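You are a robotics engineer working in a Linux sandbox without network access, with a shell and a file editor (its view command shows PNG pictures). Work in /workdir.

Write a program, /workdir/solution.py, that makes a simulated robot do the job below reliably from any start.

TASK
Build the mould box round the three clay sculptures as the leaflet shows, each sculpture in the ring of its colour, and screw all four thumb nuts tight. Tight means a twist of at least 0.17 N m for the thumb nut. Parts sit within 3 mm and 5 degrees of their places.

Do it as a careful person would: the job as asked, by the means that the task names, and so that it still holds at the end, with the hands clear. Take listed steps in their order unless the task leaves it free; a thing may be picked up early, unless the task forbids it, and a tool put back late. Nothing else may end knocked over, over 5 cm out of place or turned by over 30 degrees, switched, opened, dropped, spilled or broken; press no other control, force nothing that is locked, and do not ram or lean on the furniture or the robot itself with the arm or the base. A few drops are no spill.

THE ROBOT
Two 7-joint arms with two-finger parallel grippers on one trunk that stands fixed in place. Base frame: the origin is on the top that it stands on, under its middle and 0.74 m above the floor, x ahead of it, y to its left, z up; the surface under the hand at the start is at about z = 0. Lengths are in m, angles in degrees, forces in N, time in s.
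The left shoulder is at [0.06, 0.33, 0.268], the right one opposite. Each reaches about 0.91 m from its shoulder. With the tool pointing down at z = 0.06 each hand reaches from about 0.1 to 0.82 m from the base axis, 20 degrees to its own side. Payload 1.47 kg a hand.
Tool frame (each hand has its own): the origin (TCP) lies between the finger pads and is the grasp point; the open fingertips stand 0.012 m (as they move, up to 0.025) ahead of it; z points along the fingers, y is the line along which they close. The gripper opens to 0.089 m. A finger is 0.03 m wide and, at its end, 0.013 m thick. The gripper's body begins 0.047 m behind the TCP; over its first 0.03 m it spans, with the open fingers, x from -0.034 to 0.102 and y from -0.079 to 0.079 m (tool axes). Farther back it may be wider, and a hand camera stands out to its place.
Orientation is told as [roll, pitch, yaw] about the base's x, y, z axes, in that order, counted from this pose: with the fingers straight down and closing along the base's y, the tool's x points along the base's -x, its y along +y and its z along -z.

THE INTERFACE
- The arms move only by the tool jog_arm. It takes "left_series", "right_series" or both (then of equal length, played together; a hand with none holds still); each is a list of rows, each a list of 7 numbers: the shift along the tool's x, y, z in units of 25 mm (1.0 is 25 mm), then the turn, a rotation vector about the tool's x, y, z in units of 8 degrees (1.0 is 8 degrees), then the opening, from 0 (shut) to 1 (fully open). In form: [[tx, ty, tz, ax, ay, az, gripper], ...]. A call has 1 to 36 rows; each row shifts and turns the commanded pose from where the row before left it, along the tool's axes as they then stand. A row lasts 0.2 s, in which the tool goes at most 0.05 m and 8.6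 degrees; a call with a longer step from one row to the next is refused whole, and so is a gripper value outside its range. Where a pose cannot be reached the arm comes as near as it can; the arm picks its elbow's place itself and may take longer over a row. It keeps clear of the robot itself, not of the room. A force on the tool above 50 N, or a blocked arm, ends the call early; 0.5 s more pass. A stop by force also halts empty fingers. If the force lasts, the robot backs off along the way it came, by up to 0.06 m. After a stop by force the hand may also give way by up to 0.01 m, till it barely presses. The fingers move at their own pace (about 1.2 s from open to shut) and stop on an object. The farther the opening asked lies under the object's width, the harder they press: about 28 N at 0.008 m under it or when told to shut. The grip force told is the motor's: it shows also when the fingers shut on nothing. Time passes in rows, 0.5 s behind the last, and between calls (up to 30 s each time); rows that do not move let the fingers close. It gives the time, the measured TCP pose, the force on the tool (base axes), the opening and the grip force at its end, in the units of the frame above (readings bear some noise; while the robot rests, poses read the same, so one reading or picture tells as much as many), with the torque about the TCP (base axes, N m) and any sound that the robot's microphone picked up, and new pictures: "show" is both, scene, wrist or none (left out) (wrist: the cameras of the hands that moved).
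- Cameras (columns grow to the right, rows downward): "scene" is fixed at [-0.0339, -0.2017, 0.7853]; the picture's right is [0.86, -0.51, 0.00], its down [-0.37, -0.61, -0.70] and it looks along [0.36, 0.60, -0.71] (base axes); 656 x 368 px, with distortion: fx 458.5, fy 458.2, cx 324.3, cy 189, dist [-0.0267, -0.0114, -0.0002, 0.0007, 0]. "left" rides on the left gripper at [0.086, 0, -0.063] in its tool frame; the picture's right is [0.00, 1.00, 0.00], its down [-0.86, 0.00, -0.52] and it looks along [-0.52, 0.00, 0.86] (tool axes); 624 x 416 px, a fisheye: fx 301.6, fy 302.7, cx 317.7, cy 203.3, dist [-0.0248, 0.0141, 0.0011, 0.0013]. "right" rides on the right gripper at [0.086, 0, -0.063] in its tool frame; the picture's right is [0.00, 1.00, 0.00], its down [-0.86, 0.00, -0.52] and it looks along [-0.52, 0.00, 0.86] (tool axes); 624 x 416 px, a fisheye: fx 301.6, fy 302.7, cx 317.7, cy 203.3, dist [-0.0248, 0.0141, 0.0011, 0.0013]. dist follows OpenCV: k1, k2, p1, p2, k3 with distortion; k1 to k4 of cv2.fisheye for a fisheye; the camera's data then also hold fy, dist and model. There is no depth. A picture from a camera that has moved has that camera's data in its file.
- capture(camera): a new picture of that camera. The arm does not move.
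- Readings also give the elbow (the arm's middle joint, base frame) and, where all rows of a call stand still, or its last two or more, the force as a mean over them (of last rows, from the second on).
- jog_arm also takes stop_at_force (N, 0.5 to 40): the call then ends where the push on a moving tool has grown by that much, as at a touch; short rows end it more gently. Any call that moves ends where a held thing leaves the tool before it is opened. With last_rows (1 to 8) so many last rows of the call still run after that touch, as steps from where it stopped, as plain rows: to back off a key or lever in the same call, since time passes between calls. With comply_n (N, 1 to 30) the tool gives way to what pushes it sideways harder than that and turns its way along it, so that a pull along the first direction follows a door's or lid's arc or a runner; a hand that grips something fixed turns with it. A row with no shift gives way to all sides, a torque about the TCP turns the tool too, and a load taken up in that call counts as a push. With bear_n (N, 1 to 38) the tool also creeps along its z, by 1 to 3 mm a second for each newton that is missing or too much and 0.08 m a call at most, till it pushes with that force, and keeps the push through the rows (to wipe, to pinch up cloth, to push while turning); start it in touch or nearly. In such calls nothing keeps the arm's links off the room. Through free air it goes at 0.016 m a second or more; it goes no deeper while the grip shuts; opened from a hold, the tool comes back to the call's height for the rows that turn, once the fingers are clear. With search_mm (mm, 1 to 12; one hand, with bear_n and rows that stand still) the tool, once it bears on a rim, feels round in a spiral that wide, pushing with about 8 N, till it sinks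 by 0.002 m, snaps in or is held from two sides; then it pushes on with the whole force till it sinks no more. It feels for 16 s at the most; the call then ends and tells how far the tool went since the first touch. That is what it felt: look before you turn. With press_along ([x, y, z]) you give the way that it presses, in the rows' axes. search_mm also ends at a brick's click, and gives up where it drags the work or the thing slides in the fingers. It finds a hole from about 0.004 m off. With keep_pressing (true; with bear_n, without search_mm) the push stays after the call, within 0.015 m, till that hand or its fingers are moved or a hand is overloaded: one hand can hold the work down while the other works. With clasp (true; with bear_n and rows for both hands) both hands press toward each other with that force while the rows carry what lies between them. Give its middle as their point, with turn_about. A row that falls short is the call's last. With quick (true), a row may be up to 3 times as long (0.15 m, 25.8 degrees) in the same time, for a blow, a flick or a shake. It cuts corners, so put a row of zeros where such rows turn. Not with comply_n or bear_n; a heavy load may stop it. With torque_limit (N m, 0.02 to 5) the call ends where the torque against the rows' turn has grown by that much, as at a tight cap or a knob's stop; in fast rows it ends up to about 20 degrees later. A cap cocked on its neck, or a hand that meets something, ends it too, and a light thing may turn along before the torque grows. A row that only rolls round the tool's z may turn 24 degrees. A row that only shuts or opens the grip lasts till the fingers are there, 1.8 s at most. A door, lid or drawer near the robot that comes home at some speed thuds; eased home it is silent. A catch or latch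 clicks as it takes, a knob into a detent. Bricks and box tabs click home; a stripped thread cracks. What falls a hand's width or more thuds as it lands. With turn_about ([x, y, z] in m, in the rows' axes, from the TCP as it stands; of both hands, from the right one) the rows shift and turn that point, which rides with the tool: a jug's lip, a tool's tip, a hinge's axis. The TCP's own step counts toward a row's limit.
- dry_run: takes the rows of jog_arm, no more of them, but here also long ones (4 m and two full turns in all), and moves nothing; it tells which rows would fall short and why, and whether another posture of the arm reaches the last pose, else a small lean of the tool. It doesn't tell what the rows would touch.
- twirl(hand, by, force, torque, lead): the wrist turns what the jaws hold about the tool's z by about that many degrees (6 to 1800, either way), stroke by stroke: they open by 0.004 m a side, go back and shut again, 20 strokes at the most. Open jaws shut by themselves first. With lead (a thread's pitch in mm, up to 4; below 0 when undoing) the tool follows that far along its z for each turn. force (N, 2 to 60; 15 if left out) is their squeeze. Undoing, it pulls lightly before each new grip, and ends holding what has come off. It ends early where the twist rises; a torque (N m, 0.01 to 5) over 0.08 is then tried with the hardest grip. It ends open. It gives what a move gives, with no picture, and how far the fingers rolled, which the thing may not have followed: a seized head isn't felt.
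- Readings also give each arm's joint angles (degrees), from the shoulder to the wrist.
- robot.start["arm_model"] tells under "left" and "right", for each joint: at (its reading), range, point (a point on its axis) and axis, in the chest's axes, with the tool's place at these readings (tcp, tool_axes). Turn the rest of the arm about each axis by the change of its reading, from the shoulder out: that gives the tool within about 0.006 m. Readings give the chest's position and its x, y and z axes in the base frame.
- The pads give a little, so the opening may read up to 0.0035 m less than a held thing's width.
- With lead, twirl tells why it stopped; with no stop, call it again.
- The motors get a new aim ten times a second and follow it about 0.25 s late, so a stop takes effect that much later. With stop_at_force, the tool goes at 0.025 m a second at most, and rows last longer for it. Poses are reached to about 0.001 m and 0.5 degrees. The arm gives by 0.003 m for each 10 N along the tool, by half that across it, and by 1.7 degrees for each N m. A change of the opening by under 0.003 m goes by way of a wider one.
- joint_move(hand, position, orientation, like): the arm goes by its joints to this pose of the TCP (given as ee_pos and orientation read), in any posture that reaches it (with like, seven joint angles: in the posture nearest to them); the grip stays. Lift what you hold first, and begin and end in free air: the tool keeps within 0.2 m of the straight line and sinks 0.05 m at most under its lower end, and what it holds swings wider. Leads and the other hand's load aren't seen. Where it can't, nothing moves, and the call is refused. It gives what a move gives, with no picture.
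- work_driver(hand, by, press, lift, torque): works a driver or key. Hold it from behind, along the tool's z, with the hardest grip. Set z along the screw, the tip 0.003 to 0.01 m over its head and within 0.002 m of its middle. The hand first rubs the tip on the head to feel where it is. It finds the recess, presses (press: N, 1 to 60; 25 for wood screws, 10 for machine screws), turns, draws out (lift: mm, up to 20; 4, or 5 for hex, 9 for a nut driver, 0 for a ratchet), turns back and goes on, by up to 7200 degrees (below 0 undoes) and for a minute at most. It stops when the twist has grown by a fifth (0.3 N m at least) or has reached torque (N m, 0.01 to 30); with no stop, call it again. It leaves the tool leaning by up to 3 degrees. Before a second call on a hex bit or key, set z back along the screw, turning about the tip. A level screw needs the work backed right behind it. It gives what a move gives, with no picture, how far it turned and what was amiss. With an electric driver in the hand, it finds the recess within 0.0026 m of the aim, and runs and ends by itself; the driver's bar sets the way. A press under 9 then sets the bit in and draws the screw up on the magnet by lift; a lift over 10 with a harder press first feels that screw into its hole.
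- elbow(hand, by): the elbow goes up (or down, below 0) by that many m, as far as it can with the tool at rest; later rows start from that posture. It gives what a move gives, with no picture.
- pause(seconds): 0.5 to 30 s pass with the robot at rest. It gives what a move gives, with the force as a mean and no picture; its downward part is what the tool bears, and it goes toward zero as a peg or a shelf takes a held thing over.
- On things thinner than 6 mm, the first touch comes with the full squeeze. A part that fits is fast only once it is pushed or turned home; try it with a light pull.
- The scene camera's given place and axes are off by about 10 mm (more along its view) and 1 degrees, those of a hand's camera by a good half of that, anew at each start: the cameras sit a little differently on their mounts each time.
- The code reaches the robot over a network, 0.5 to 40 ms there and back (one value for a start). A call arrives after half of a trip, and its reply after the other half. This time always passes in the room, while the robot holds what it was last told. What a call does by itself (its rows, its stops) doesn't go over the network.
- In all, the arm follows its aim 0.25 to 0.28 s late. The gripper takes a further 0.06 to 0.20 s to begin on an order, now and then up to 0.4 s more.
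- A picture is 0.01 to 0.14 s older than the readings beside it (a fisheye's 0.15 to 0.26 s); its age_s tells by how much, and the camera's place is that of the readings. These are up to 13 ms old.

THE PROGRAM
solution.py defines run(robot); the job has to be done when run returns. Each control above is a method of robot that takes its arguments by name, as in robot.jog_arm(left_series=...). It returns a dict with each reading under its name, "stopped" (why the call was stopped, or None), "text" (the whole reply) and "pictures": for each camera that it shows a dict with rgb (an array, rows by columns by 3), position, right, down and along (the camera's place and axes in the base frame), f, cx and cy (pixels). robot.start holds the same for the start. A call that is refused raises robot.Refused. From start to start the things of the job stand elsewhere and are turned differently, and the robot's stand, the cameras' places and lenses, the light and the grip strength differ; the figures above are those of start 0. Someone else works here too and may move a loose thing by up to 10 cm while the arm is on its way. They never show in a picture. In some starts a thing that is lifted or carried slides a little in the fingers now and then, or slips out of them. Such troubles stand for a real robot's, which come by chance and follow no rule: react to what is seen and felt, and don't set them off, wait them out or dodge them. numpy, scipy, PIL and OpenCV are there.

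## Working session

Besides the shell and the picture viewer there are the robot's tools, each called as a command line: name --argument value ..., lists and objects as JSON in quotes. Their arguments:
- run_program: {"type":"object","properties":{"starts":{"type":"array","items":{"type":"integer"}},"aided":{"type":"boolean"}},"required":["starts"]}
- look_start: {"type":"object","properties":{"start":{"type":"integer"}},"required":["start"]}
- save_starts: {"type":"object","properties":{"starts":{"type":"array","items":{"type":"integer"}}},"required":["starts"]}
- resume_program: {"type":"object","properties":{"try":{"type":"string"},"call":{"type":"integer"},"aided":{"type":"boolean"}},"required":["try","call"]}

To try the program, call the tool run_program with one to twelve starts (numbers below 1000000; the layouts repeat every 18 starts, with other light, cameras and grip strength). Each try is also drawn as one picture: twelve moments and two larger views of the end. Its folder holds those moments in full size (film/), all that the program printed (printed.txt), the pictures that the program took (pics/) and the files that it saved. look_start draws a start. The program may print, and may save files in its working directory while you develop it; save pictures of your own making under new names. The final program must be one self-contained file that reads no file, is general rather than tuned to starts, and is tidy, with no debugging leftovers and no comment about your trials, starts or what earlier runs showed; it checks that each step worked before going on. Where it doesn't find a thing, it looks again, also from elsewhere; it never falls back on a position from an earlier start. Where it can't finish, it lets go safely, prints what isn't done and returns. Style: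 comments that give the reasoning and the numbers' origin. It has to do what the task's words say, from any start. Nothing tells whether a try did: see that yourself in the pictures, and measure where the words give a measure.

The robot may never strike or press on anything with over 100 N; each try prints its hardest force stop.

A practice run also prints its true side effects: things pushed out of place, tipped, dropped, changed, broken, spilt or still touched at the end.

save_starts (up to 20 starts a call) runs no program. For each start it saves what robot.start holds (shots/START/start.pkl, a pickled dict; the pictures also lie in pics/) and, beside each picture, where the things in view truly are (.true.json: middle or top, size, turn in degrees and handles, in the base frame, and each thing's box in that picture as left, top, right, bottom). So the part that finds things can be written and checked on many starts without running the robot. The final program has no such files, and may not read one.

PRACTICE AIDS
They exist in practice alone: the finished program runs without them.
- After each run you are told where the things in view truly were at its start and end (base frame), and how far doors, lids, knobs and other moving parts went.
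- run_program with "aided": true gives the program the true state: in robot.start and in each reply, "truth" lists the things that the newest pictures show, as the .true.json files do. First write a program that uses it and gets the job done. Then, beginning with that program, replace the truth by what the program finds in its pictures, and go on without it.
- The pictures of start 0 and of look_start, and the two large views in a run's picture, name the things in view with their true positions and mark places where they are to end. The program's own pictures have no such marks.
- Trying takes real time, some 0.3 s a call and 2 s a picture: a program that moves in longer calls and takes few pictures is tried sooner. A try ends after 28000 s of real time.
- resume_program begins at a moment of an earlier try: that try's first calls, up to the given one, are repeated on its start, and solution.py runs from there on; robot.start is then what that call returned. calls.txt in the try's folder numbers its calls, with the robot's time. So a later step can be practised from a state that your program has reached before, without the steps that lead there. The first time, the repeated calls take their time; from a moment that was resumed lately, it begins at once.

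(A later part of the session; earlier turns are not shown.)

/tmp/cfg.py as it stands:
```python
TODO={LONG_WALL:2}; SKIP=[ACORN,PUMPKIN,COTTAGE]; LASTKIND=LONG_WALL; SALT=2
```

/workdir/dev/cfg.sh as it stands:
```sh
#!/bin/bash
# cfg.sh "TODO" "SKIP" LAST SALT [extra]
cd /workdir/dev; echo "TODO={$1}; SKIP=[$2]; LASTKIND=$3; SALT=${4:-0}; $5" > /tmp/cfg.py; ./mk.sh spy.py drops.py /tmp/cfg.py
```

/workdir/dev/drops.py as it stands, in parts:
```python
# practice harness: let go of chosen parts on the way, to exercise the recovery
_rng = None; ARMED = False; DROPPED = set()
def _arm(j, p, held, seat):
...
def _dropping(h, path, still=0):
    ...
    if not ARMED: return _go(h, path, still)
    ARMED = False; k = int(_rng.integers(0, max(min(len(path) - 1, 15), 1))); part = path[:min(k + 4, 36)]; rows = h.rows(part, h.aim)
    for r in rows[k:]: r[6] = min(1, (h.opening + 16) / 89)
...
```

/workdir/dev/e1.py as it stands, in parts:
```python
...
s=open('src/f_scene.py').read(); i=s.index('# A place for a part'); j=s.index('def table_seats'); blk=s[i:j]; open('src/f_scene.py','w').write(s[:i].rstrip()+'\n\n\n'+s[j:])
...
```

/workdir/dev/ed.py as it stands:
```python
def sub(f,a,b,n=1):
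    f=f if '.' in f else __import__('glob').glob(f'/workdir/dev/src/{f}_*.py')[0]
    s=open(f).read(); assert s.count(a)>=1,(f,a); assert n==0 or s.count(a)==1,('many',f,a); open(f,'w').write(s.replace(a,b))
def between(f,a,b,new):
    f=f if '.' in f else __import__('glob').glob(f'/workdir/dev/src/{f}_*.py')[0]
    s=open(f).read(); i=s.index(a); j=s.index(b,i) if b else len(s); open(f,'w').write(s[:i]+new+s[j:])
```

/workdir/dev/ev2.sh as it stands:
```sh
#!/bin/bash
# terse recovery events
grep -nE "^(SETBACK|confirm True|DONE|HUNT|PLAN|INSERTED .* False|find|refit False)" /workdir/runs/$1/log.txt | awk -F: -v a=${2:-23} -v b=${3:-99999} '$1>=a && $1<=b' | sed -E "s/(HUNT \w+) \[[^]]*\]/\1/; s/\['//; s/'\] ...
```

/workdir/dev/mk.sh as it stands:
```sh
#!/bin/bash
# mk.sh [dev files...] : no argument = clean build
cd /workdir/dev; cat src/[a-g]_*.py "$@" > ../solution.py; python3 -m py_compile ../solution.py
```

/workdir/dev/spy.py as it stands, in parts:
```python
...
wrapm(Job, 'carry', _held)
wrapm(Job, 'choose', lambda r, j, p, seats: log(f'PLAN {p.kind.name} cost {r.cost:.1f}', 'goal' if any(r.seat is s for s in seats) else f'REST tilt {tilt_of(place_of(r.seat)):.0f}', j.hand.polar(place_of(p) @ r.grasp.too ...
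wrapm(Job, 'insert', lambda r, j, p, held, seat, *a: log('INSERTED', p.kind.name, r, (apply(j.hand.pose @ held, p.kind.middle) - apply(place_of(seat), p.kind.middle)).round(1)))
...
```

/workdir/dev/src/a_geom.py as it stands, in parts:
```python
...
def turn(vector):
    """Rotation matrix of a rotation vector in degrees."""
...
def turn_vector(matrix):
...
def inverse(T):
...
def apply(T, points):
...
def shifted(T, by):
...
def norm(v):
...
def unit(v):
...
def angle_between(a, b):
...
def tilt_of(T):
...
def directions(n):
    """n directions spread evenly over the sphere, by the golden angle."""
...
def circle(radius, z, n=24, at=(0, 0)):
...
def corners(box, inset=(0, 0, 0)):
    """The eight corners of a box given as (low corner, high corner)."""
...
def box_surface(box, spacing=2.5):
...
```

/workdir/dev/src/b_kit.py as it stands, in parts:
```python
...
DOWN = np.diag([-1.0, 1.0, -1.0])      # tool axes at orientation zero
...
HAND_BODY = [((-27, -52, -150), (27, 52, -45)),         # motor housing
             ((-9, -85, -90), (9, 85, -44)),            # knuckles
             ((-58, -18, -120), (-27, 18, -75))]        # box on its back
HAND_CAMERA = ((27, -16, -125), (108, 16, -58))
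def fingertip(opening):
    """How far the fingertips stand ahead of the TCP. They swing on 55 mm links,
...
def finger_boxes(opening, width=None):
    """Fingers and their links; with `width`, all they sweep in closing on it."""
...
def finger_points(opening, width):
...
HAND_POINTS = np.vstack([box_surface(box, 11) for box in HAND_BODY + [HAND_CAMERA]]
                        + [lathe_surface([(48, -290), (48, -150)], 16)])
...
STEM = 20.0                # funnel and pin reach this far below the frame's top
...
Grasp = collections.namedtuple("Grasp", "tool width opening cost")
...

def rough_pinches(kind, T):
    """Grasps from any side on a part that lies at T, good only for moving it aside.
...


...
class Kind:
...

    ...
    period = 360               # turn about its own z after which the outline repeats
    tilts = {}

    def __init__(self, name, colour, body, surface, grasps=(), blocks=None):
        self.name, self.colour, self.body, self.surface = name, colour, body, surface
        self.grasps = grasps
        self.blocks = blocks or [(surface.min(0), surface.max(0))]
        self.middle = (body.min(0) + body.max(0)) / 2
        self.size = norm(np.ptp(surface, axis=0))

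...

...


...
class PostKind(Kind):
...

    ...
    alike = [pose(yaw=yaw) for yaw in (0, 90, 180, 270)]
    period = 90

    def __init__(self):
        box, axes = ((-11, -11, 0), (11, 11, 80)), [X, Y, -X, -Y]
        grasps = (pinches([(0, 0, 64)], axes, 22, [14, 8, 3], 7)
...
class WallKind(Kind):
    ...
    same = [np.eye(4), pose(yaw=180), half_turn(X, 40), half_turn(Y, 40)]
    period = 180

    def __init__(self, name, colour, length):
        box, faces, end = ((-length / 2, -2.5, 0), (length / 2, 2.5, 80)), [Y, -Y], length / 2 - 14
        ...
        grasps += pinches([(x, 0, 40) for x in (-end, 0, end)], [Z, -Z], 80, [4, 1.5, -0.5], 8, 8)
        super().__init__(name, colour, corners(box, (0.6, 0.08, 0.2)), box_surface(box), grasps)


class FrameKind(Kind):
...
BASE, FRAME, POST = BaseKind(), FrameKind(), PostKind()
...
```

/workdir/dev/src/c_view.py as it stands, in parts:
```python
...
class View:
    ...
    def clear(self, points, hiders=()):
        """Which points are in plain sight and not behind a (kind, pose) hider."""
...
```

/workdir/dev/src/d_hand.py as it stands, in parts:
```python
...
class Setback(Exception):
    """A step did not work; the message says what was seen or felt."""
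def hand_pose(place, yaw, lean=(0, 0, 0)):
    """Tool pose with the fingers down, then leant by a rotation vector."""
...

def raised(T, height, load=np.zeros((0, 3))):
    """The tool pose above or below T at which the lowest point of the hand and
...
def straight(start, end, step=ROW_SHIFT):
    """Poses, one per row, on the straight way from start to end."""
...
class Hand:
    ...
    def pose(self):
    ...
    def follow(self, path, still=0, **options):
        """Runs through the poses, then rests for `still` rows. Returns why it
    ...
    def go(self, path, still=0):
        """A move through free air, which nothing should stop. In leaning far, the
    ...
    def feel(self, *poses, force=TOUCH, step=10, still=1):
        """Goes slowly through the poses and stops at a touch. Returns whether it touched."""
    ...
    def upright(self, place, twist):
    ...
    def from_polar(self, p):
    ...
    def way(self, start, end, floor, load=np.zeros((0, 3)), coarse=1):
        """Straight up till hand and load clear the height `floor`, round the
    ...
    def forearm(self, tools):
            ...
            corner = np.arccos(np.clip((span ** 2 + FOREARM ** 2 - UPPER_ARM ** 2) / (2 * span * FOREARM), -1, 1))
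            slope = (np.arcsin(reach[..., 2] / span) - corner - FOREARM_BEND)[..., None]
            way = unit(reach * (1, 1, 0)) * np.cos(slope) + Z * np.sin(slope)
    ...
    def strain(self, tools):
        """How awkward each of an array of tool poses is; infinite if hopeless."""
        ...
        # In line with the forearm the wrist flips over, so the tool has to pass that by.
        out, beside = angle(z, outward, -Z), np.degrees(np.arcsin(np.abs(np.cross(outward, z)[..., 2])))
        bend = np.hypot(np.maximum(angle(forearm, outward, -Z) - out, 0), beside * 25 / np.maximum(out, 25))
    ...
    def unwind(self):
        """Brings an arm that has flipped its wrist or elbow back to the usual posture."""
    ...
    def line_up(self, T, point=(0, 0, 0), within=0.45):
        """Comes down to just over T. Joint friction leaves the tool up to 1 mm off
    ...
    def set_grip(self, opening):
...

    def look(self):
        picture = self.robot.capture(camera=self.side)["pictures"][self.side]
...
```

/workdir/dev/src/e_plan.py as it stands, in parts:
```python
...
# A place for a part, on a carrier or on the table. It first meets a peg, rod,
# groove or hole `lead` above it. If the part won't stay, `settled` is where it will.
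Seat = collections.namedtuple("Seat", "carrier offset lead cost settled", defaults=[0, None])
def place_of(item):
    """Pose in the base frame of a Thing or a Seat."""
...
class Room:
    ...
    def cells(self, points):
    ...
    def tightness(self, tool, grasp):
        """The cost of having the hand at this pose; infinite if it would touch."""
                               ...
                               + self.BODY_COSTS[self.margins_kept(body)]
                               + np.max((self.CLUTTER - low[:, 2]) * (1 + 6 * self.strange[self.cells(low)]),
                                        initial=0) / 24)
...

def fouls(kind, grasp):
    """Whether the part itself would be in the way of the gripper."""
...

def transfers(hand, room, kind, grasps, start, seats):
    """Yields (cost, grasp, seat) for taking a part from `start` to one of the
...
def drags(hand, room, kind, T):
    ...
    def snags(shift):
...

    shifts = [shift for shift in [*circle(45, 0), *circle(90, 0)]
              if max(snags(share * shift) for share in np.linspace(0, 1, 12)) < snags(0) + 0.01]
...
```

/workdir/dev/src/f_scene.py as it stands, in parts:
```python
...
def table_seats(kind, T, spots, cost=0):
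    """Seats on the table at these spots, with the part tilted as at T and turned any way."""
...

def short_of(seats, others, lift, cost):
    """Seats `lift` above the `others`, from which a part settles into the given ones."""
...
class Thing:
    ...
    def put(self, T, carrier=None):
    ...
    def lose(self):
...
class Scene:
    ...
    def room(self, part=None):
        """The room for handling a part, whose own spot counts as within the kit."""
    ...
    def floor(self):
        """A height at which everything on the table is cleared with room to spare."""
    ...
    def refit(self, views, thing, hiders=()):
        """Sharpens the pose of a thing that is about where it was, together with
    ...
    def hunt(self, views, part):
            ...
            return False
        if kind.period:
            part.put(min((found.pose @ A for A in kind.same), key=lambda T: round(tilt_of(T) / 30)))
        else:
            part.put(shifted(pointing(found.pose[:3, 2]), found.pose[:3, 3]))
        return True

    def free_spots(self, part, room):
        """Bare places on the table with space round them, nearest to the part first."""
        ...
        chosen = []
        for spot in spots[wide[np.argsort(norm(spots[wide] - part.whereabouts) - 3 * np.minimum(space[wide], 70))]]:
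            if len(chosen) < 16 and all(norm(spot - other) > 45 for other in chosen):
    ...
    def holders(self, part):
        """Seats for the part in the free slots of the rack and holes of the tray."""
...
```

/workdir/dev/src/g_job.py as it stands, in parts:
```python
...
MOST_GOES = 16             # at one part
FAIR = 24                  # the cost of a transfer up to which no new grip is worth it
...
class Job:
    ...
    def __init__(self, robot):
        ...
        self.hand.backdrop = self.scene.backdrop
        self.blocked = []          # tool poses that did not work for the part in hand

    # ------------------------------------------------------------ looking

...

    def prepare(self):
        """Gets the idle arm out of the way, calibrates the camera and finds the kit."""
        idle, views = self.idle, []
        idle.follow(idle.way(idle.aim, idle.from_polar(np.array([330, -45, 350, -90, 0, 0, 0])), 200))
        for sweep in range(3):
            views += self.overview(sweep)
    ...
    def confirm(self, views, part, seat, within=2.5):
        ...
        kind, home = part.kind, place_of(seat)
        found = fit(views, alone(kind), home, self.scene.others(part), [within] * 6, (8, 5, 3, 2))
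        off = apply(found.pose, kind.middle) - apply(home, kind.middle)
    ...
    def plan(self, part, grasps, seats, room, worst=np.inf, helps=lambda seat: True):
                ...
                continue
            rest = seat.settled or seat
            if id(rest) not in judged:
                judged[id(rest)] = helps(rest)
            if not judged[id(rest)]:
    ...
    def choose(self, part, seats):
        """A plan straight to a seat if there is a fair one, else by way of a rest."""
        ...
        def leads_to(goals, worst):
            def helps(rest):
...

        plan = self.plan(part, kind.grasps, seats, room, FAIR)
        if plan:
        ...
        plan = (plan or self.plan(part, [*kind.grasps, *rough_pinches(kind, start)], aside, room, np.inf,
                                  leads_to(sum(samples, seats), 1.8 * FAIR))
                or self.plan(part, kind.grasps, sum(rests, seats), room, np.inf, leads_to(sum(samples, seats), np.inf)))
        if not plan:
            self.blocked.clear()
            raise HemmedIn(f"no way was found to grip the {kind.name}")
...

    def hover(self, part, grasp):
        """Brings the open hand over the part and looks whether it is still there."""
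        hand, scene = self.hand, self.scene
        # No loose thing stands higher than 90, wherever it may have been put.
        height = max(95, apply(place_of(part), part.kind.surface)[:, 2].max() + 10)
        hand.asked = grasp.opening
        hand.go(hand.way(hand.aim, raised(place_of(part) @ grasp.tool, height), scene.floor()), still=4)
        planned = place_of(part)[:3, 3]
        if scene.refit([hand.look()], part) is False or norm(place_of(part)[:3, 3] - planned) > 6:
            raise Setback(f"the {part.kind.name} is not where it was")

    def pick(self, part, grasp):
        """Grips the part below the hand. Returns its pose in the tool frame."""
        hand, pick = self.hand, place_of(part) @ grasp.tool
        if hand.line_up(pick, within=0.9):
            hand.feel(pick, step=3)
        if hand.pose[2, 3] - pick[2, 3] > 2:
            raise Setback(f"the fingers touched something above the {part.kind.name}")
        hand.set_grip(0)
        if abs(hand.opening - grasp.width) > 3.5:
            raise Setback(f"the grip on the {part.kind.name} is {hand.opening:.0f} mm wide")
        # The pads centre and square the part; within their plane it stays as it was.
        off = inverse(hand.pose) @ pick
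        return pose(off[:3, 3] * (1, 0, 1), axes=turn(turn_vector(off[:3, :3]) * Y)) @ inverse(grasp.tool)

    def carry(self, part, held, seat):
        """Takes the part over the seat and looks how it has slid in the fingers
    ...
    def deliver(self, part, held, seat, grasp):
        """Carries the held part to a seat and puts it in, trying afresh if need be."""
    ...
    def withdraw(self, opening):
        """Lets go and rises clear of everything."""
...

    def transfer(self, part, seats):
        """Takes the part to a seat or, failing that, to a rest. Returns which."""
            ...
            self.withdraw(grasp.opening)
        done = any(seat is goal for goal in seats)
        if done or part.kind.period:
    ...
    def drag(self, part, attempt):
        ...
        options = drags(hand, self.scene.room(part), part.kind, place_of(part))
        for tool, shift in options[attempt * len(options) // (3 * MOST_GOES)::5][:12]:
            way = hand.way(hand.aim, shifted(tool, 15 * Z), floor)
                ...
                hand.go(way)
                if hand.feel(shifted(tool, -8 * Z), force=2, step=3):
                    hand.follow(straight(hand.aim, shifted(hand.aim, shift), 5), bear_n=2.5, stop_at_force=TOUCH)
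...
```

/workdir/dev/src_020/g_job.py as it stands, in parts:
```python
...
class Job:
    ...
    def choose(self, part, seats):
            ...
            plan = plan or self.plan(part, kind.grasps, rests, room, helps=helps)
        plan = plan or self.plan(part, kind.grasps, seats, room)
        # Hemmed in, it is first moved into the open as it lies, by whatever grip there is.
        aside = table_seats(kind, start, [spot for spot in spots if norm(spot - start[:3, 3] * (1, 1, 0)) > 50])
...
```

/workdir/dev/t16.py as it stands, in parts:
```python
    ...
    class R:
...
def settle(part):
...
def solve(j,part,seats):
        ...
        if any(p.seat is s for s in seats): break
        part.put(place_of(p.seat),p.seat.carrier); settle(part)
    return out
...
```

```bash
cd /workdir/dev; cp -r src src_023; cat > e7.py <<'EOF'
from ed import *
# ---- kit: side grips
sub('b','''def rough_pinches(kind, T):''','''def side_grip(middle, y, z, width):
    """A grasp that comes along z and closes along y, for the level right hand."""
    tool = pose(middle + (12 - fingertip(width)) * z, axes=np.c_[np.cross(y, z), y, z])
    return Grasp(tool, width, width + 20, 0)


def rough_pinches(kind, T):''')
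sub('b','''    tilts = {}

    def __init__(self, name, colour, body, surface, grasps=(), blocks=None):
        self.name, self.colour, self.body, self.surface = name, colour, body, surface
        self.grasps = grasps
''','''    tilts = {}
    side_grip, flop = None, 90     # how the right hand takes it, and the roll that rights it when fallen

    def __init__(self, name, colour, body, surface, grasps=(), blocks=None):
        self.name, self.colour, self.body, self.surface = name, colour, body, surface
        self.grasps = grasps
''')
sub('b','''    period = 90

''','''    period = 90
    side_grip = side_grip((0, 0, 9), Y, X, 22)

''')
sub('b','''        super().__init__(name, colour, corners(box, (0.6, 0.08, 0.2)), box_surface(box), grasps)
''','''        super().__init__(name, colour, corners(box, (0.6, 0.08, 0.2)), box_surface(box), grasps)
        self.side_grip = side_grip((10 - length / 2, 0, 40), Y, X, 5)
''')
sub('b','''    period = 180
    WINDOW =''','''    period = 180
    side_grip, flop = side_grip((0, -52, 4), Z, Y, 8), 180
    WINDOW =''')
# ---- hand
sub('d','''def raised(T, height''','''def offered(roll=0, back=0):
    """The right hand's pose for holding a part in mid-air: level and pointing to
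    the left, where both arms reach with ease. Rolling turns its camera downward."""
    return hand_pose((300, 110 - back, 310), 180 - roll, 90 * X)


def squared(held, planned):
    """The pads centre and square a part; within their plane it stays as it was."""
    off = held @ inverse(planned)
    return pose(off[:3, 3] * (1, 0, 1), axes=turn(turn_vector(off[:3, :3]) * Y)) @ planned


def raised(T, height''')
sub('d','np.arcsin(reach[..., 2] / span)','np.arcsin((reach[..., 2] / span).clip(-1, 1))')
sub('d','np.degrees(np.arcsin(np.abs(np.cross(outward, z)[..., 2])))','np.degrees(np.arcsin(np.abs(np.cross(outward, z)[..., 2]).clip(0, 1)))')
sub('d','''    def look(self):''','''    def holds(self, grasp):
        """The pads give, so a grip reads up to 3.5 mm under the part's width."""
        return abs(self.opening - grasp.width) <= 3.5

    def look(self):''')
# ---- plan
sub('e','(1 + 6 * self.strange','(1 + 24 * self.strange')
between('e','def fouls(kind, grasp):','def transfers(','''def in_gripper(points, grasp, margin, play):
    """Whether any of the points (in the tool frame) is within `margin` of the
    hand's body, or in the way of the fingers as they close till `play` is left."""
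    boxes = [np.add(box, [[-margin], [margin]]) for box in HAND_BODY + [HAND_CAMERA]]
    boxes += finger_boxes(grasp.opening, grasp.width + 2 * play)
    return any(((points > low) & (points < high)).all(1).any() for low, high in boxes)


def fouls(kind, grasp):
    """Whether the part itself would be in the way of the gripper."""
    return in_gripper(apply(inverse(grasp.tool), kind.surface[::3]), grasp, 5, 2)


def clashes(tool, grasp, other_tool, other_grasp):
    """Whether a hand that comes from above would get within some 8 mm of the other."""
    points = apply(tool, np.vstack([HAND_POINTS, finger_points(grasp.opening, grasp.width)]))
    swept = np.vstack([points + shift for shift in [*8 * directions(8), 30 * Z, 60 * Z]])
    return in_gripper(apply(inverse(other_tool), swept), other_grasp, 0, 0)


''')
between('e','''    shifts = [shift for shift in [*circle(45, 0)''',None,'''    def merit(shift):
        there = shifted(T, shift)
        grip = next(transfers(hand, room, kind, kind.grasps, there, [Seat(None, shifted(there, 200 * Z), 0)]), [60])
        return min(grip[0], 60) + crowding[room.cells(points + shift)].mean()

    shifts = [(merit(shift), shift) for shift in [*circle(45, 0), *circle(90, 0)]
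              if max(snags(share * shift) for share in np.linspace(0, 1, 12)) < snags(0) + 0.01]
    shut = Grasp(None, 0, 0, 0)
    for (rank, shift), spot in itertools.product(sorted(shifts, key=lambda s: s[0])[:6], points[::len(points) // 24]):
        top = points[norm((points - spot)[:, :2]) < 13, 2].max()
        askew = abs(np.cross(unit(shift), spot - points.mean(0))[2])
        for yaw in range(0, 360, 30) if top > points[:, 2].max() - 30 else ():
            tool = hand_pose((*spot[:2], top + fingertip(0)), yaw)
            cost = rank + askew / 3 + hand.strain(tool) + sum(
                room.tightness(shifted(tool, share * shift), shut) for share in (0, 0.5, 1))
            if np.isfinite(cost):
                found.append((cost, tool, shift))
    return [drag[1:] for drag in sorted(found, key=lambda drag: drag[0])]
''')
# ---- scene
sub('f','''        if kind.period:
            rests[0] += [seat for A in kind.same for seat in table_seats(kind, A, spots, cost=4)]
            # What lies flat is gripped across its edges, and so can only be stood on end.
            ends = [pose(axes=turn(angle * Y)) @ A for angle in (90, -90) for A in kind.same[::3]]
            rests.append([seat for T in ends for seat in table_seats(kind, T, spots)])
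''','''        if kind in (POST, FRAME):
            rests[0] += [seat for A in kind.same for seat in table_seats(kind, A, spots, cost=4)]
''')
sub('f','- 3 * np.minimum(space[wide], 70))]]:','- 2.5 * np.minimum(space[wide], 60))]]:')
sub('f','''def short_of(''','''def air_seats(kind):
    """Seats in mid-air where the right hand can take a fallen part."""
    if kind.side_grip is None:
        return []
    return [Seat(None, offered() @ inverse(kind.side_grip.tool) @ A @ B, None) for A in kind.alike for B in kind.same]


def short_of(''')
sub('e','''# groove or hole `lead` above it. If the part won't stay, `settled` is where it will.''','''# groove or hole `lead` above it; a seat in mid-air has no lead. If the part won't
# stay as it is put, `settled` is where it will.''')
# ---- job
sub('g','''        self.blocked = []          # tool poses that did not work for the part in hand
''','''        self.blocked = []          # tool poses that did not work for the part in hand
        self.passing = False       # whether the right hand holds that part
''')
sub('g','''    def prepare(self):
        """Gets the idle arm out of the way, calibrates the camera and finds the kit."""
        idle, views = self.idle, []
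        idle.follow(idle.way(idle.aim, idle.from_polar(np.array([330, -45, 350, -90, 0, 0, 0])), 200))
''','''    def stow(self):
        """Takes the right hand high up to its own side, out of the way."""
        idle = self.idle
        idle.go(idle.way(idle.aim, idle.from_polar(np.array([330, -45, 350, -90, 0, 0, 0])), 180))

    def prepare(self):
        """Calibrates the camera and finds the kit."""
        self.stow()
        views = []
''')
sub('g','[within] * 6, (8, 5, 3, 2))','within * np.array([0.4, 0.4, 1, 1, 1, 1]), (8, 5, 3, 2))')
sub('g','''            rest = seat.settled or seat
''','''            if (seat.lead is None and clashes(place, grasp, offered(), part.kind.side_grip)
                    or self.passing and clashes(pick, grasp, self.idle.pose, part.kind.side_grip)):
                continue
            rest = seat.settled or seat
''')
between('g','''        plan = self.plan(part, kind.grasps, seats, room, FAIR)''','''        if not plan:
            self.blocked.clear()''','''        air = [] if self.passing else air_seats(kind)
        plan = self.plan(part, kind.grasps, seats, room, FAIR) or self.plan(part, kind.grasps, air, room, FAIR)
        if plan:
            return plan
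        spots = self.scene.free_spots(part, room)
        rests, samples = self.scene.rests(part, spots), self.scene.rests(part, spots[::4])
        plan = (self.plan(part, kind.grasps, rests[0], room, 1.5 * FAIR, leads_to(seats, FAIR))
                or self.plan(part, kind.grasps, seats + air, room, 1.5 * FAIR))
        for stage, places in enumerate(rests):
            plan = plan or self.plan(part, kind.grasps, places, room, 2 * FAIR,
                                     leads_to(sum(samples[:stage], seats), 2 * FAIR))
        # Hemmed in, it is first moved into the open as it lies, by whatever grip there is.
        aside = table_seats(kind, start, [spot for spot in spots if norm(spot - start[:3, 3] * (1, 1, 0)) > 50])
        onward = sum(samples, seats + air)
        plan = (plan or self.plan(part, [*kind.grasps, *rough_pinches(kind, start)], aside, room, np.inf,
                                  leads_to(onward, 1.8 * FAIR))
                or self.plan(part, kind.grasps, seats + air, room)
                or self.plan(part, kind.grasps, sum(rests, []), room, np.inf, leads_to(onward, np.inf)))
''')
between('g','''    def hover(self, part, grasp):''','''    def carry(self''','''    def hover(self, part, grasp):
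        """Brings the open hand over the part. Returns whether it is still there."""
        hand, scene = self.hand, self.scene
        # No loose thing stands higher than 90, wherever it may have been put.
        height = max(95, apply(place_of(part), part.kind.surface)[:, 2].max() + 10)
        hand.asked = grasp.opening
        hand.go(hand.way(hand.aim, raised(place_of(part) @ grasp.tool, height), scene.floor()), still=4)
        planned = place_of(part)[:3, 3]
        return scene.refit([hand.look()], part) is not False and norm(place_of(part)[:3, 3] - planned) < 6

    def pick(self, part, grasp):
        """Grips the part below the hand. Returns its pose in the tool frame."""
        hand, pick = self.hand, place_of(part) @ grasp.tool
        if hand.line_up(pick, within=0.9):
            hand.feel(pick, step=3)
        if hand.pose[2, 3] - pick[2, 3] > 2:
            raise Setback(f"the fingers touched something above the {part.kind.name}")
        hand.set_grip(0)
        if not hand.holds(grasp):
            raise Setback(f"the grip on the {part.kind.name} is {hand.opening:.0f} mm wide")
        return squared(inverse(hand.pose) @ place_of(part), inverse(grasp.tool))

''')
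sub('g','''            if abs(hand.opening - grasp.width) > 3.5:
                return
''','''            if not hand.holds(grasp):
                return
''')
between('g','''    def transfer(self, part, seats):''','''        done = any(seat is goal''','''    def pass_over(self, part, held, air, grasp):
        """Has the right hand take the part in mid-air and roll it upright."""
        hand, idle, kind = self.hand, self.idle, part.kind
        held = self.carry(part, held, air)
        hand.go(straight(hand.aim, place_of(air) @ inverse(held)))
        idle.asked = kind.side_grip.opening
        idle.go(idle.way(idle.aim, offered(back=100), 180) + straight(offered(back=100), offered(back=45)))
        if idle.feel(offered(), force=4, still=2) or idle.set_grip(0) or not idle.holds(kind.side_grip):
            raise Setback(f"the right hand did not get hold of the {kind.name}")
        held = squared(inverse(idle.pose) @ hand.pose @ held, inverse(offered()) @ place_of(air))
        self.passing = True
        hand.set_grip(grasp.opening)
        hand.go(straight(hand.aim, shifted(hand.aim, 30 * Z), 10) + straight(
            shifted(hand.aim, 30 * Z), shifted(hand.aim, (kind.size / 2 + 30) * Z)))
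        idle.go([offered(roll) for roll in range(6, kind.flop + 1, 6)], still=3)
        part.put(min((idle.pose @ held @ A for A in kind.same), key=tilt_of))

    def take_back(self, part, seats):
        """Grips the part in the right hand from above. Returns the plan for it
        and the part's pose in the tool frame."""
        for _ in range(3):
            if not self.idle.holds(part.kind.side_grip):
                break
            plan = self.choose(part, seats)
            try:
                self.hover(part, plan.grasp)
                held = self.pick(part, plan.grasp)
                self.passing = False
                return plan, held
            except Setback:
                self.blocked.append(place_of(part) @ plan.grasp.tool)
                self.withdraw(plan.grasp.opening)
        raise Setback(f"the {part.kind.name} could not be taken back from the right hand")

    def dismiss(self, part):
        """Opens the right hand and stows it; a part that it alone holds is set down first."""
        idle, level = self.idle, self.idle.aim
        if self.passing and idle.holds(part.kind.side_grip):
            idle.feel(shifted(level, -level[2, 3] * Z), force=3)
        self.passing = False
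        idle.set_grip(part.kind.side_grip.opening)
        if angle_between(level[:3, 2], Y) < 10:
            back = level @ pose(-100 * Z)
            idle.go(straight(idle.aim, level, 15) + straight(level, back, 15) + straight(back, offered(90, 100)))
        self.stow()

    def transfer(self, part, seats):
        """Takes the part to a seat or, failing that, to a rest. Returns which."""
        hand, held = self.hand, None
        hand.unwind()
        _, grasp, seat = self.choose(part, seats)
        tried = place_of(part) @ grasp.tool
        try:
            if not self.hover(part, grasp):
                raise Setback(f"the {part.kind.name} is not where it was")
            origin = Seat(part.carrier, part.offset, STEM if part.carrier else 0)
            held = self.pick(part, grasp)
            tried = place_of(seat) @ grasp.tool
            part.lose()
            if seat.lead is None:
                try:
                    self.pass_over(part, held, seat, grasp)
                    (_, grasp, seat), held = self.take_back(part, seats)
                    origin, tried = (self.scene.holders(part) + [seat])[0], place_of(seat) @ grasp.tool
                finally:
                    part.lose()
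                    self.dismiss(part)
            self.deliver(part, held, seat, grasp)
        except Setback:
            # A slip says nothing against the pose; anything else does.
            if held is None or hand.opening > 2:
                self.blocked.append(tried)
            if held is not None:
                self.put_back(part, held, origin, grasp)
            raise
        finally:
            self.withdraw(grasp.opening)
''')
sub('g','options[attempt * len(options) // (3 * MOST_GOES)::5][:12]','options[7 * (attempt // 2) % (len(options) or 1)::5][:12]')
sub('g','shifted(tool, -8 * Z), force=2','shifted(tool, -15 * Z), force=2')
EOF
python3 e7.py && ./mk.sh && time python3 t16.py SHORT_WALL,LONG_WALL,POST,FRAME "range(10)"
```

```text
SHORT_WALL 0 [123. 529.   3.] t90: 22 rest t90 0>0 | 9 rest t90 0>0 | 9 rest t90 0>0 | 9 rest t90 0>0 | 9 rest t90 0>0 | 9 rest t90 0>0
SHORT_WALL 1 [142. 522.   3.] t90: 17 rest t90 0>0 | 9 rest t90 0>0 | 9 rest t90 0>0 | 9 rest t90 0>0 | 9 rest t90 0>0 | 9 rest t90 0>0
SHORT_WALL 2 [100. 528.   3.] t90: 19 rest t90 0>0 | 9 rest t90 0>0 | 9 rest t90 0>0 | 9 rest t90 0>0 | 9 rest t90 0>0 | 9 rest t90 0>0
SHORT_WALL 3 [ 51. 623.   3.] t90: 16 rest t90 0>0 | 9 rest t90 0>0 | 9 rest t90 0>0 | 9 rest t90 0>0 | 9 rest t90 0>0 | 9 rest t90 0>0
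SHORT_WALL 4 [ 59. 717.   3.] t90: 14 rest t90 0>0 | 9 rest t90 0>0 | 9 rest t90 0>0 | 9 rest t90 0>0 | 9 rest t90 0>0 | 9 rest t90 0>0
SHORT_WALL 5 [126. 522.   3.] t90: 22 rest t90 0>0 | 9 rest t90 0>0 | 9 rest t90 0>0 | 9 rest t90 0>0 | 9 rest t90 0>0 | 9 rest t90 0>0
SHORT_WALL 6 [141. 513.   3.] t90: 22 rest t90 0>0 | 9 rest t90 0>0 | 9 rest t90 0>0 | 9 rest t90 0>0 | 9 rest t90 0>0 | 9 rest t90 0>0
SHORT_WALL 7 [116. 517.   3.] t90: 20 rest t90 0>0 | 9 rest t90 0>0 | 9 rest t90 0>0 | 9 rest t90 0>0 | 9 rest t90 0>0 | 9 rest t90 0>0
SHORT_WALL 8 [ 54. 529.   3.] t90: 17 rest t90 0>0 | 9 rest t90 0>0 | 9 rest t90 0>0 | 9 rest t90 0>0 | 9 rest t90 0>0 | 9 rest t90 0>0
SHORT_WALL 9 [136. 480.   3.] t90: NONE 0s
LONG_WALL 0 [100. 506.   3.] t90: 21 rest t90 0>0 | 9 rest t90 0>0 | 9 rest t90 0>0 | 9 rest t90 0>0 | 9 rest t90 0>0 | 9 rest t90 0>0
LONG_WALL 1 [187. 514.   3.] t90: 16 rest t90 0>0 | 9 rest t90 0>0 | 9 rest t90 0>0 | 9 rest t90 0>0 | 9 rest t90 0>0 | 9 rest t90 0>0
LONG_WALL 2 [250. 825.   3.] t90: 14 rest t90 0>0 | 9 rest t90 0>0 | 9 rest t90 0>0 | 9 rest t90 0>0 | 9 rest t90 0>0 | 9 rest t90 0>0
LONG_WALL 3 [ 68. 546.   3.] t90: 15 rest t90 0>0 | 9 rest t90 0>0 | 9 rest t90 0>0 | 9 rest t90 0>0 | 9 rest t90 0>0 | 9 rest t90 0>0
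LONG_WALL 4 [141. 518.   3.] t90: 19 rest t90 7>7 | 9 rest t90 0>0 | 9 rest t90 0>0 | 9 rest t90 0>0 | 9 rest t90 0>0 | 9 rest t90 0>0
LONG_WALL 5 [ 78. 532.   3.] t90: 16 rest t90 0>0 | 9 rest t90 0>0 | 9 rest t90 0>0 | 9 rest t90 0>0 | 9 rest t90 0>0 | 9 rest t90 0>0
LONG_WALL 6 [ 49. 540.   3.] t90: 16 rest t90 0>0 | 9 rest t90 0>0 | 9 rest t90 0>0 | 9 rest t90 0>0 | 9 rest t90 0>0 | 9 rest t90 0>0
LONG_WALL 7 [137. 535.   3.] t90: 21 rest t90 0>0 | 9 rest t90 0>0 | 9 rest t90 0>0 | 9 rest t90 0>0 | 9 rest t90 0>0 | 9 rest t90 0>0
LONG_WALL 8 [117. 515.   3.] t90: 17 rest t90 0>0 | 9 rest t90 0>0 | 9 rest t90 0>0 | 9 rest t90 0>0 | 9 rest t90 0>0 | 9 rest t90 0>0
LONG_WALL 9 [ 75. 487.   3.] t90: 21 rest t90 0>0 | 9 rest t90 0>0 | 9 rest t90 0>0 | 9 rest t90 0>0 | 9 rest t90 0>0 | 9 rest t90 0>0
POST 0 [431. 370.  11.] t90: 6 rest t90 0>0 | 18 goal 74>15
POST 1 [216. 319.  11.] t90: 35 rest t90 7>7 | 17 goal 75>15
POST 2 [416. 355.  11.] t90: 6 rest t90 0>0 | 17 goal 67>22
POST 3 [420. 446.  11.] t90: 47 rest t90 37>37 | 5 rest t90 0>0 | 20 goal 67>22
POST 4 [155. 372.  11.] t90: 40 rest t90 22>22 | 20 rest t90 22>22 | 17 goal 75>15
POST 5 [350. 363.  11.] t90: 6 rest t90 0>0 | 17 goal 67>22
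POST 6 [396. 385.  11.] t90: 14 rest t90 7>7 | 20 goal 67>22
POST 7 [440. 344.  11.] t90: 17 rest t90 0>0 | 20 goal 67>22
POST 8 [421. 350.  11.] t90: 28 rest t90 7>7 | 18 goal 74>15
POST 9 [360. 402.  11.] t90: NONE 1s
FRAME 0 [592. 743.   4.] t180: 5 rest t180 0>0 | 1 rest t180 0>0 | 1 rest t180 0>0 | 1 rest t180 0>0 | 1 rest t180 0>0 | 1 rest t180 0>0
FRAME 1 [620. 737.   4.] t180: 5 rest t180 0>0 | 1 rest t180 0>0 | 1 rest t180 0>0 | 1 rest t180 0>0 | 1 rest t180 0>0 | 1 rest t180 0>0
FRAME 2 [632. 800.   4.] t180: 9 rest t180 0>0 | 1 rest t180 0>0 | 1 rest t180 0>0 | 1 rest t180 0>0 | 1 rest t180 0>0 | 1 rest t180 0>0
FRAME 3 [375. 823.   4.] t0: 5 goal 0>0
FRAME 4 [614. 679.   4.] t180: 9 rest t180 0>0 | 1 rest t180 0>0 | 1 rest t180 0>0 | 1 rest t180 0>0 | 1 rest t180 0>0 | 1 rest t180 0>0
FRAME 5 [605. 695.   4.] t0: 8 goal 0>0
FRAME 6 [599. 687.   4.] t180: 7 rest t180 0>0 | 1 rest t180 0>0 | 1 rest t180 0>0 | 1 rest t180 0>0 | 1 rest t180 0>0 | 1 rest t180 0>0
FRAME 7 [566. 814.   4.] t180: 4 rest t180 0>0 | 1 rest t180 0>0 | 1 rest t180 0>0 | 1 rest t180 0>0 | 1 rest t180 0>0 | 1 rest t180 0>0
FRAME 8 [491. 780.   4.] t180: 5 rest t180 0>0 | 1 rest t180 0>0 | 1 rest t180 0>0 | 1 rest t180 0>0 | 1 rest t180 0>0 | 1 rest t180 0>0
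FRAME 9 [405. 587.   4.] t180: 4 rest t180 0>0 | 1 rest t180 0>0 | 1 rest t180 0>0 | 1 rest t180 0>0 | 1 rest t180 0>0 | 1 rest t180 0>0
real	0m22.662s
user	0m22.265s
sys	0m0.708s
```

```bash
cd /workdir/dev; cat > e7.py <<'EOF'
from ed import *
sub('f','''def air_seats(kind):
    """Seats in mid-air where the right hand can take a fallen part."""
    if kind.side_grip is None:
        return []
    return [Seat(None, offered() @ inverse(kind.side_grip.tool) @ A @ B, None) for A in kind.alike for B in kind.same]
''','''def air_seats(kind, T):
    """Seats in mid-air where the right hand can take a part that has fallen over, to T."""
    if kind.side_grip is None or tilt_of(T) < 30:
        return []
    return [Seat(None, offered() @ inverse(kind.side_grip.tool) @ A @ B, None, 4)
            for A in kind.alike for B in kind.same]
''')
sub('g','''        air = [] if self.passing else air_seats(kind)
        plan = self.plan(part, kind.grasps, seats, room, FAIR) or self.plan(part, kind.grasps, air, room, FAIR)
''','''        seats = seats + air_seats(kind, start)
        plan = self.plan(part, kind.grasps, seats, room, FAIR)
''')
sub('g','seats + air, room','seats, room',0)
sub('g','sum(samples, seats + air)','sum(samples, seats)')
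sub('g','''                or self.plan(part, kind.grasps, seats, room)
                or self.plan(part, kind.grasps, sum(rests, []), room''','''                or self.plan(part, kind.grasps, sum(rests, seats), room''')
sub('g','''                judged[id(rest)] = helps(rest)''','''                judged[id(rest)] = helps(rest)''')
sub('t16.py','''        part.put(place_of(p.seat),p.seat.carrier); settle(part)''','''        if p.seat.lead is None:
            out[-1]+=' AIR'; k=part.kind; R=offered(k.flop); part.put(min((R@inverse(offered())@place_of(p.seat)@A for A in k.same),key=tilt_of)); j.passing=True
            j.idle.readings['right_ee_pos']=R[:3,3]/1000; j.idle.readings['right_orientation']=Rotation.from_matrix(R[:3,:3]@DOWN).as_euler('xyz',degrees=True); continue
        j.passing=False; part.put(place_of(p.seat),p.seat.carrier); settle(part)''')
sub('spy.py',"""'goal' if any(r.seat is s for s in seats) else""","""'goal' if any(r.seat is s for s in seats) else 'AIR' if r.seat.lead is None else""")
EOF
python3 e7.py && ./mk.sh && time python3 t16.py SHORT_WALL,LONG_WALL,POST,FRAME "range(10)" 2>&1 | grep -v Warn
```

```text
SHORT_WALL 0 [123. 529.   3.] t90: 26 rest t90 0>0 AIR | 1 goal 0>0
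SHORT_WALL 1 [142. 522.   3.] t90: 21 rest t90 0>0 AIR | 1 goal 0>0
SHORT_WALL 2 [100. 528.   3.] t90: 23 rest t90 0>0 AIR | 2 goal 0>0
SHORT_WALL 3 [ 51. 623.   3.] t90: 20 rest t90 0>0 AIR | 1 goal 0>0
SHORT_WALL 4 [ 59. 717.   3.] t90: 18 rest t90 0>0 AIR | 1 goal 0>0
SHORT_WALL 5 [126. 522.   3.] t90: 26 rest t90 0>0 AIR | 2 goal 0>0
SHORT_WALL 6 [141. 513.   3.] t90: 26 rest t90 0>0 AIR | 1 goal 0>0
SHORT_WALL 7 [116. 517.   3.] t90: 24 rest t90 0>0 AIR | 1 goal 0>0
SHORT_WALL 8 [ 54. 529.   3.] t90: 21 rest t90 0>0 AIR | 1 goal 0>0
SHORT_WALL 9 [136. 480.   3.] t90: NONE 0s
LONG_WALL 0 [100. 506.   3.] t90: 25 rest t90 0>0 AIR | 2 goal 0>0
LONG_WALL 1 [187. 514.   3.] t90: 20 rest t90 0>0 AIR | 2 goal 0>0
LONG_WALL 2 [250. 825.   3.] t90: 18 rest t90 0>0 AIR | 2 goal 0>0
LONG_WALL 3 [ 68. 546.   3.] t90: 19 rest t90 0>0 AIR | 2 goal 0>0
LONG_WALL 4 [141. 518.   3.] t90: 23 rest t90 7>7 AIR | 2 goal 0>0
LONG_WALL 5 [ 78. 532.   3.] t90: 20 rest t90 0>0 AIR | 2 goal 0>0
LONG_WALL 6 [ 49. 540.   3.] t90: 20 rest t90 0>0 AIR | 2 goal 0>0
LONG_WALL 7 [137. 535.   3.] t90: 25 rest t90 0>0 AIR | 2 goal 0>0
LONG_WALL 8 [117. 515.   3.] t90: 21 rest t90 0>0 AIR | 2 goal 0>0
LONG_WALL 9 [ 75. 487.   3.] t90: 25 rest t90 0>0 AIR | 2 goal 0>0
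POST 0 [431. 370.  11.] t90: 10 rest t90 0>0 AIR | 2 goal 0>0
POST 1 [216. 319.  11.] t90: 15 rest t90 7>7 | 10 rest t90 7>7 AIR | 2 goal 0>0
POST 2 [416. 355.  11.] t90: 10 rest t90 0>0 AIR | 2 goal 0>0
POST 3 [420. 446.  11.] t90: 47 rest t90 37>37 | 9 rest t90 0>0 AIR | 2 goal 0>0
POST 4 [155. 372.  11.] t90: 40 rest t90 22>22 | 24 rest t90 22>22 AIR | 2 goal 0>0
POST 5 [350. 363.  11.] t90: 10 rest t90 0>0 AIR | 2 goal 0>0
POST 6 [396. 385.  11.] t90: 18 rest t90 7>7 AIR | 2 goal 0>0
POST 7 [440. 344.  11.] t90: 21 rest t90 0>0 AIR | 2 goal 0>0
POST 8 [421. 350.  11.] t90: 32 rest t90 7>7 AIR | 2 goal 0>0
POST 9 [360. 402.  11.] t90: NONE 1s
FRAME 0 [592. 743.   4.] t180: 9 rest t180 0>0 AIR | 3 goal 0>0
FRAME 1 [620. 737.   4.] t180: 9 rest t180 0>0 AIR | 3 goal 0>0
FRAME 2 [632. 800.   4.] t180: 13 rest t180 0>0 AIR | 3 goal 0>0
FRAME 3 [375. 823.   4.] t0: 5 goal 0>0
FRAME 4 [614. 679.   4.] t180: 13 rest t180 0>0 AIR | 3 goal 0>0
FRAME 5 [605. 695.   4.] t0: 8 goal 0>0
FRAME 6 [599. 687.   4.] t180: 11 rest t180 0>0 AIR | 3 goal 0>0
FRAME 7 [566. 814.   4.] t180: 8 rest t180 0>0 AIR | 3 goal 0>0
FRAME 8 [491. 780.   4.] t180: 9 rest t180 0>0 AIR | 3 goal 0>0
FRAME 9 [405. 587.   4.] t180: 8 rest t180 0>0 AIR | 3 goal 0>0
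real	0m14.570s
user	0m14.765s
sys	0m0.390s
```

```bash
cd /workdir/dev; python3 - <<'EOF'
from ed import *
sub('drops.py','k = int(_rng.integers(0, max(min(len(path) - 1, 15), 1)));','k = min(int(_rng.integers(KMIN, 16)), len(path) - 1);')
sub('drops.py','_rng = None;','KMIN = 0; _rng = None;')
EOF
./cfg.sh "POST:1,SHORT_WALL:2,LONG_WALL:1" "ACORN,PUMPKIN,COTTAGE" LONG_WALL 1 "KMIN=7"
```

```text
(no output)
```

run_program --starts '[0]' --aided true

```text
start 0: the program ran to its end; ended at 1657 s after 954 calls; force stops 0; side effects: none; picture: runs/024_start0/film.png
truly, at the start (base frame, m): mould box base middle [0.265, 0.44, 0.057], turned -92.0 degrees; clay cottage middle [0.208, 0.282, 0.028], turned -103.0 degrees; clay pumpkin middle [0.102, 0.194, 0.017], turned -81.0 degrees; clay acorn middle [0.168, 0.142, 0.019], turned -71.0 degrees; corner post middle [0.447, 0.272, 0.048], turned -99.0 degrees; corner post middle [0.439, 0.221, 0.048], turned -99.0 degrees; corner post middle [0.431, 0.169, 0.048], turned -99.0 degrees; corner post middle [0.422, 0.118, 0.048], turned -99.0 degrees; short wall middle [0.113, 0.708, 0.045], turned -119.0 degrees; short wall middle [0.15, 0.688, 0.045], turned -119.0 degrees; long wall middle [0.187, 0.668, 0.045], turned -119.0 degrees; long wall middle [0.223, 0.648, 0.045], turned -119.0 degrees; clamp frame middle [0.428, 0.682, 0.018], turned -106.0 degrees; pouring funnel middle [0.312, 0.25, 0.039], turned -99.0 degrees; depth pin middle [0.299, 0.171, 0.031], turned -99.0 degrees; thumb nut middle [0.386, 0.288, 0.015], turned -99.0 degrees
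truly, at the end (base frame, m): mould box base middle [0.264, 0.441, 0.057], turned -92.0 degrees; clay cottage middle [0.208, 0.282, 0.028], turned -103.0 degrees; clay pumpkin middle [0.102, 0.194, 0.017], turned -81.0 degrees; clay acorn middle [0.168, 0.142, 0.019], turned -71.0 degrees; corner post middle [0.215, 0.521, 0.054], turned -90.0 degrees; corner post middle [0.319, 0.517, 0.054], turned 174.0 degrees; corner post middle [0.209, 0.365, 0.054], turned -2.0 degrees; corner post middle [0.313, 0.361, 0.054], turned 88.0 degrees; short wall middle [0.267, 0.519, 0.054], turned 178.0 degrees; short wall middle [0.075, 0.731, 0.016], turned -99.0 degrees; long wall middle [0.184, 0.673, 0.045], turned -119.0 degrees; long wall middle [0.218, 0.653, 0.045], turned -119.0 degrees; clamp frame middle [0.428, 0.682, 0.018], turned -106.0 degrees; pouring funnel middle [0.312, 0.25, 0.039], turned -99.0 degrees; depth pin middle [0.299, 0.171, 0.031], turned -99.0 degrees; thumb nut middle [0.386, 0.288, 0.015], turned -99.0 degrees
corner post: DROP at row 9/20 [425. 356. 224.]
short wall: DROP at row 8/22 [177. 673. 232.]
short wall: no way was found to grip the short wall
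short wall: DROP at row 12/22 [191. 667. 233.]
short wall: no way was found to grip the short wall
short wall: no way was found to grip the short wall
short wall: the fingers touched something above the short wall
short wall: the fingers touched something above the short wall
short wall: no way was found to grip the short wall
short wall: the fingers touched something above the short wall
short wall: the fingers touched something above the short wall
short wall: no way was found to grip the short wall
short wall: no way was found to grip the short wall
short wall: no way was found to grip the short wall
short wall: no way was found to grip the short wall
short wall: no way was found to grip the short wall
short wall: no way was found to grip the short wall
short wall: no way was found to grip the short wall
short wall: no way was found to grip the short wall
short wall: the grip on the short wall is 40 mm wide
Stopped, as the short wall could not be fitted. Not done: short wall, long wall, clamp frame, thumb nut, funnel, depth pin.
```

```bash
cd /workdir/dev; W=150 ./ev2.sh 024_start0 | head -70; cat t10.py; cat ln.sh
```

```text
24:PLAN corner post cost 2.4 goal [391 -8 83 -91 0 0] [246 51 89 -143 0 0]
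39:!! DROP at row 9/20 [425 356 224]
59:HUNT True corner post [381.3 391.4 10.9] t 90.2 | err [0.3 0.4 -0.1] t 90
80:HUNT True corner post [381.3 391.3 11.2] t 90.1 | err [0.3 0.3 0.2] t 90
81:PLAN corner post cost 7.9 AIR [338 15 28 -298 -0 -0] [278 -48 327 -132 -0 0]
114:PLAN corner post cost 2.2 goal [318 -40 374 -139 0 0] [245 51 89 -233 0 0]
165:confirm True 0.89/288 off [-0.2 -0.1 0.3]
166:DONE True corner post 191s
167:PLAN corner post cost 2.8 goal [394 -16 83 -83 0 0] [319 36 89 -218 0 0]
200:confirm True 0.82/251 off [0 -0.1 0.1]
201:DONE True corner post 227s
202:PLAN corner post cost 3.3 goal [419 -30 83 -249 0 0] [255 7 89 -99 0 0]
240:confirm True 0.88/286 off [-0.4 0.2 0.3]
241:DONE True corner post 270s
242:PLAN corner post cost 9.1 goal [404 -24 83 -256 7 2] [155 13 89 -195 2 7]
276:INSERTED corner post False [0.6 0.7 48.2]
304:confirm True 0.92/294 off [-0.4 0.1 0.2]
305:DONE True corner post 340s
306:PLAN short wall cost 0.8 goal [369 76 88 -195 0 0] [280 42 97 -224 0 0]
321:!! DROP at row 8/22 [177 673 232]
340:HUNT False [([0.111, 0.709, 0.045], 4), ([0.15, 0.688, 0.023], 90)]
359:HUNT True short wall [149.5 688.1 23.3] t 88.9 | err [-0.5 0.1 0.3] t 90
379:HUNT True short wall [149.4 688.4 23.1] t 90.0 | err [-0.6 0.4 0.1] t 90
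380:!! no way was found to grip the short wall
381:DONE False short wall 409s
382:PLAN short wall cost 0.9 goal [382 82 88 -201 0 0] [280 42 97 -224 0 0]
397:!! DROP at row 12/22 [191 667 233]
413:refit False 0.30/67 short wall [145.5 690.7 23.1] t 90.0 | err [-0.5 0.7 0.1] t 90
418:HUNT True short wall [71.1 698.1 3.5] t 101.8 | err [-29.9 31.1 -24.5] t 90
434:refit False 0.06/654 short wall [72.7 696.7 3.5] t 101.8 | err [-28.3 29.7 -24.5] t 90
439:HUNT False [([0.101, 0.667, 0.028], 90), ([0.146, 0.69, 0.023], 90)]
461:HUNT True short wall [100.6 666.6 27.4] t 88.9 | err [-0.4 -0.4 -0.6] t 90
462:PLAN short wall cost 31.6 AIR [310 86 41 -212 -3 -7] [277 -30 324 -240 -6 -4]
497:PLAN short wall cost 1.5 goal [296 -36 356 -234 -0 0] [280 42 97 -225 0 0]
548:confirm True 0.45/160 off [-0.2 -1.1 0.2]
549:DONE True short wall 621s
566:HUNT False [([0.267, 0.519, 0.054], 0), ([0.146, 0.69, 0.023], 90)]
585:HUNT True short wall [146.1 690.2 23.4] t 92.1 | err [0.1 0.2 0.4] t 90
586:!! no way was found to grip the short wall
587:PLAN drags 668 (array([102.12, 662.19, 51.12]), array([-77.94, -45 , 0 ]))
611:HUNT False [([0.267, 0.519, 0.054], 0), ([0.149, 0.695, 0.023], 90)]
630:HUNT True short wall [148.9 694.8 23.7] t 91.8 | err [-0.1 -0.2 0.7] t 90
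631:!! no way was found to grip the short wall
632:PLAN drags 569 (array([127.12, 682.89, 51.03]), array([-77.94, -45 , 0 ]))
656:HUNT False [([0.267, 0.519, 0.054], 0), ([0.141, 0.694, 0.023], 90)]
667:refit False 0.33/1079 rack [166.4 678 8.5] t 0.0
668:find True 0.41/1083 0.46/1088 0.48/837 0.49/837 rack [201.9 659.6 8.5] t 0.0
676:HUNT True short wall [140.9 693.7 22.9] t 90.3 | err [-0.1 -0.3 -0.1] t 90
682:PLAN short wall cost 37.8 REST tilt 90 [403 76 39 -194 -0 0] [234 90 19 -148 -0 -0]
687:!! the fingers touched something above the short wall
698:refit False 0.17/214 rack [202.4 659.4 8.5] t 0.0
699:find False 0.34/219 0.36/218 0.29/222 0.28/223 rack
704:refit False 0.33/130 short wall [141.1 693 22.9] t 90.3 | err [0.1 -1 -0.1] t 90
708:HUNT True short wall [-2.2 929.3 38.6] t 46.9 | err [-143.2 235.3 15.6] t 90
719:refit False 0.39/319 rack [202.5 659.5 8.5] t 0.0
720:find True 0.52/415 0.46/413 0.25/512 0.39/319 rack [240.4 638.3 8.5] t 0.0
725:refit False 0.09/751 short wall [-6.7 931.7 38.6] t 46.9 | err [-147.7 237.7 15.6] t 90
729:HUNT True short wall [140.8 693.2 21.7] t 91.1 | err [-0.2 -0.8 -1.3] t 90
740:refit False 0.36/1269 rack [241.8 637.4 8.5] t 0.0
741:find True 0.33/1270 0.47/1286 0.50/915 0.50/913 rack [202.2 659.5 8.5] t 0.0
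750:HUNT True short wall [141 693.6 22.2] t 90.4 | err [0 -0.4 -0.8] t 90
756:PLAN short wall cost 36.8 REST tilt 90 [372 77 38 -195 0 -0] [475 -80 19 -278 -0 -0]
761:!! the fingers touched something above the short wall
772:refit False 0.17/215 rack [202.5 659.6 8.5] t 0.0
773:find False 0.42/220 0.33/220 0.30/222 0.18/224 rack
778:refit False 0.35/118 short wall [141 693 22.2] t 90.4 | err [-0 -1 -0.8] t 90
782:HUNT True short wall [5.7 931.6 37.2] t 102.5 | err [-135.3 237.6 14.2] t 90
793:refit False 0.41/316 rack [202.3 659.4 8.5] t 0.0
794:find True 0.56/324 0.56/325 0.09/316 0.12/320 rack [239.4 639.1 8.5] t 0.0
799:refit False 0.04/854 short wall [3.4 934.8 37.2] t 102.5 | err [-137.6 240.8 14.2] t 90
from vt import *
import sys
# raw crops: run n:x,y,z,half ...
run=sys.argv[1]; ims=[]
for a in sys.argv[2:]:
    n,p=a.split(':'); v=LV(run,int(n)); *m,r=map(float,p.split(',')); m=np.array(m); h=max(int(r/v.pixel_size(m)),8)
    ims.append(cv2.resize(draw(v,[],max(2,160//h),(m,h)),(300,300),interpolation=cv2.INTER_AREA))
mont(ims,5,'../v/a.png')
#!/bin/bash
sed -n "$2,$3p" /workdir/runs/$1/log.txt | sed -E "s/\['//; s/'\]//; s/', '/ /g; s/ +/ /g; s/\[ /[/g; s/ jog_a//" | cut -c1-${W:-190}
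```

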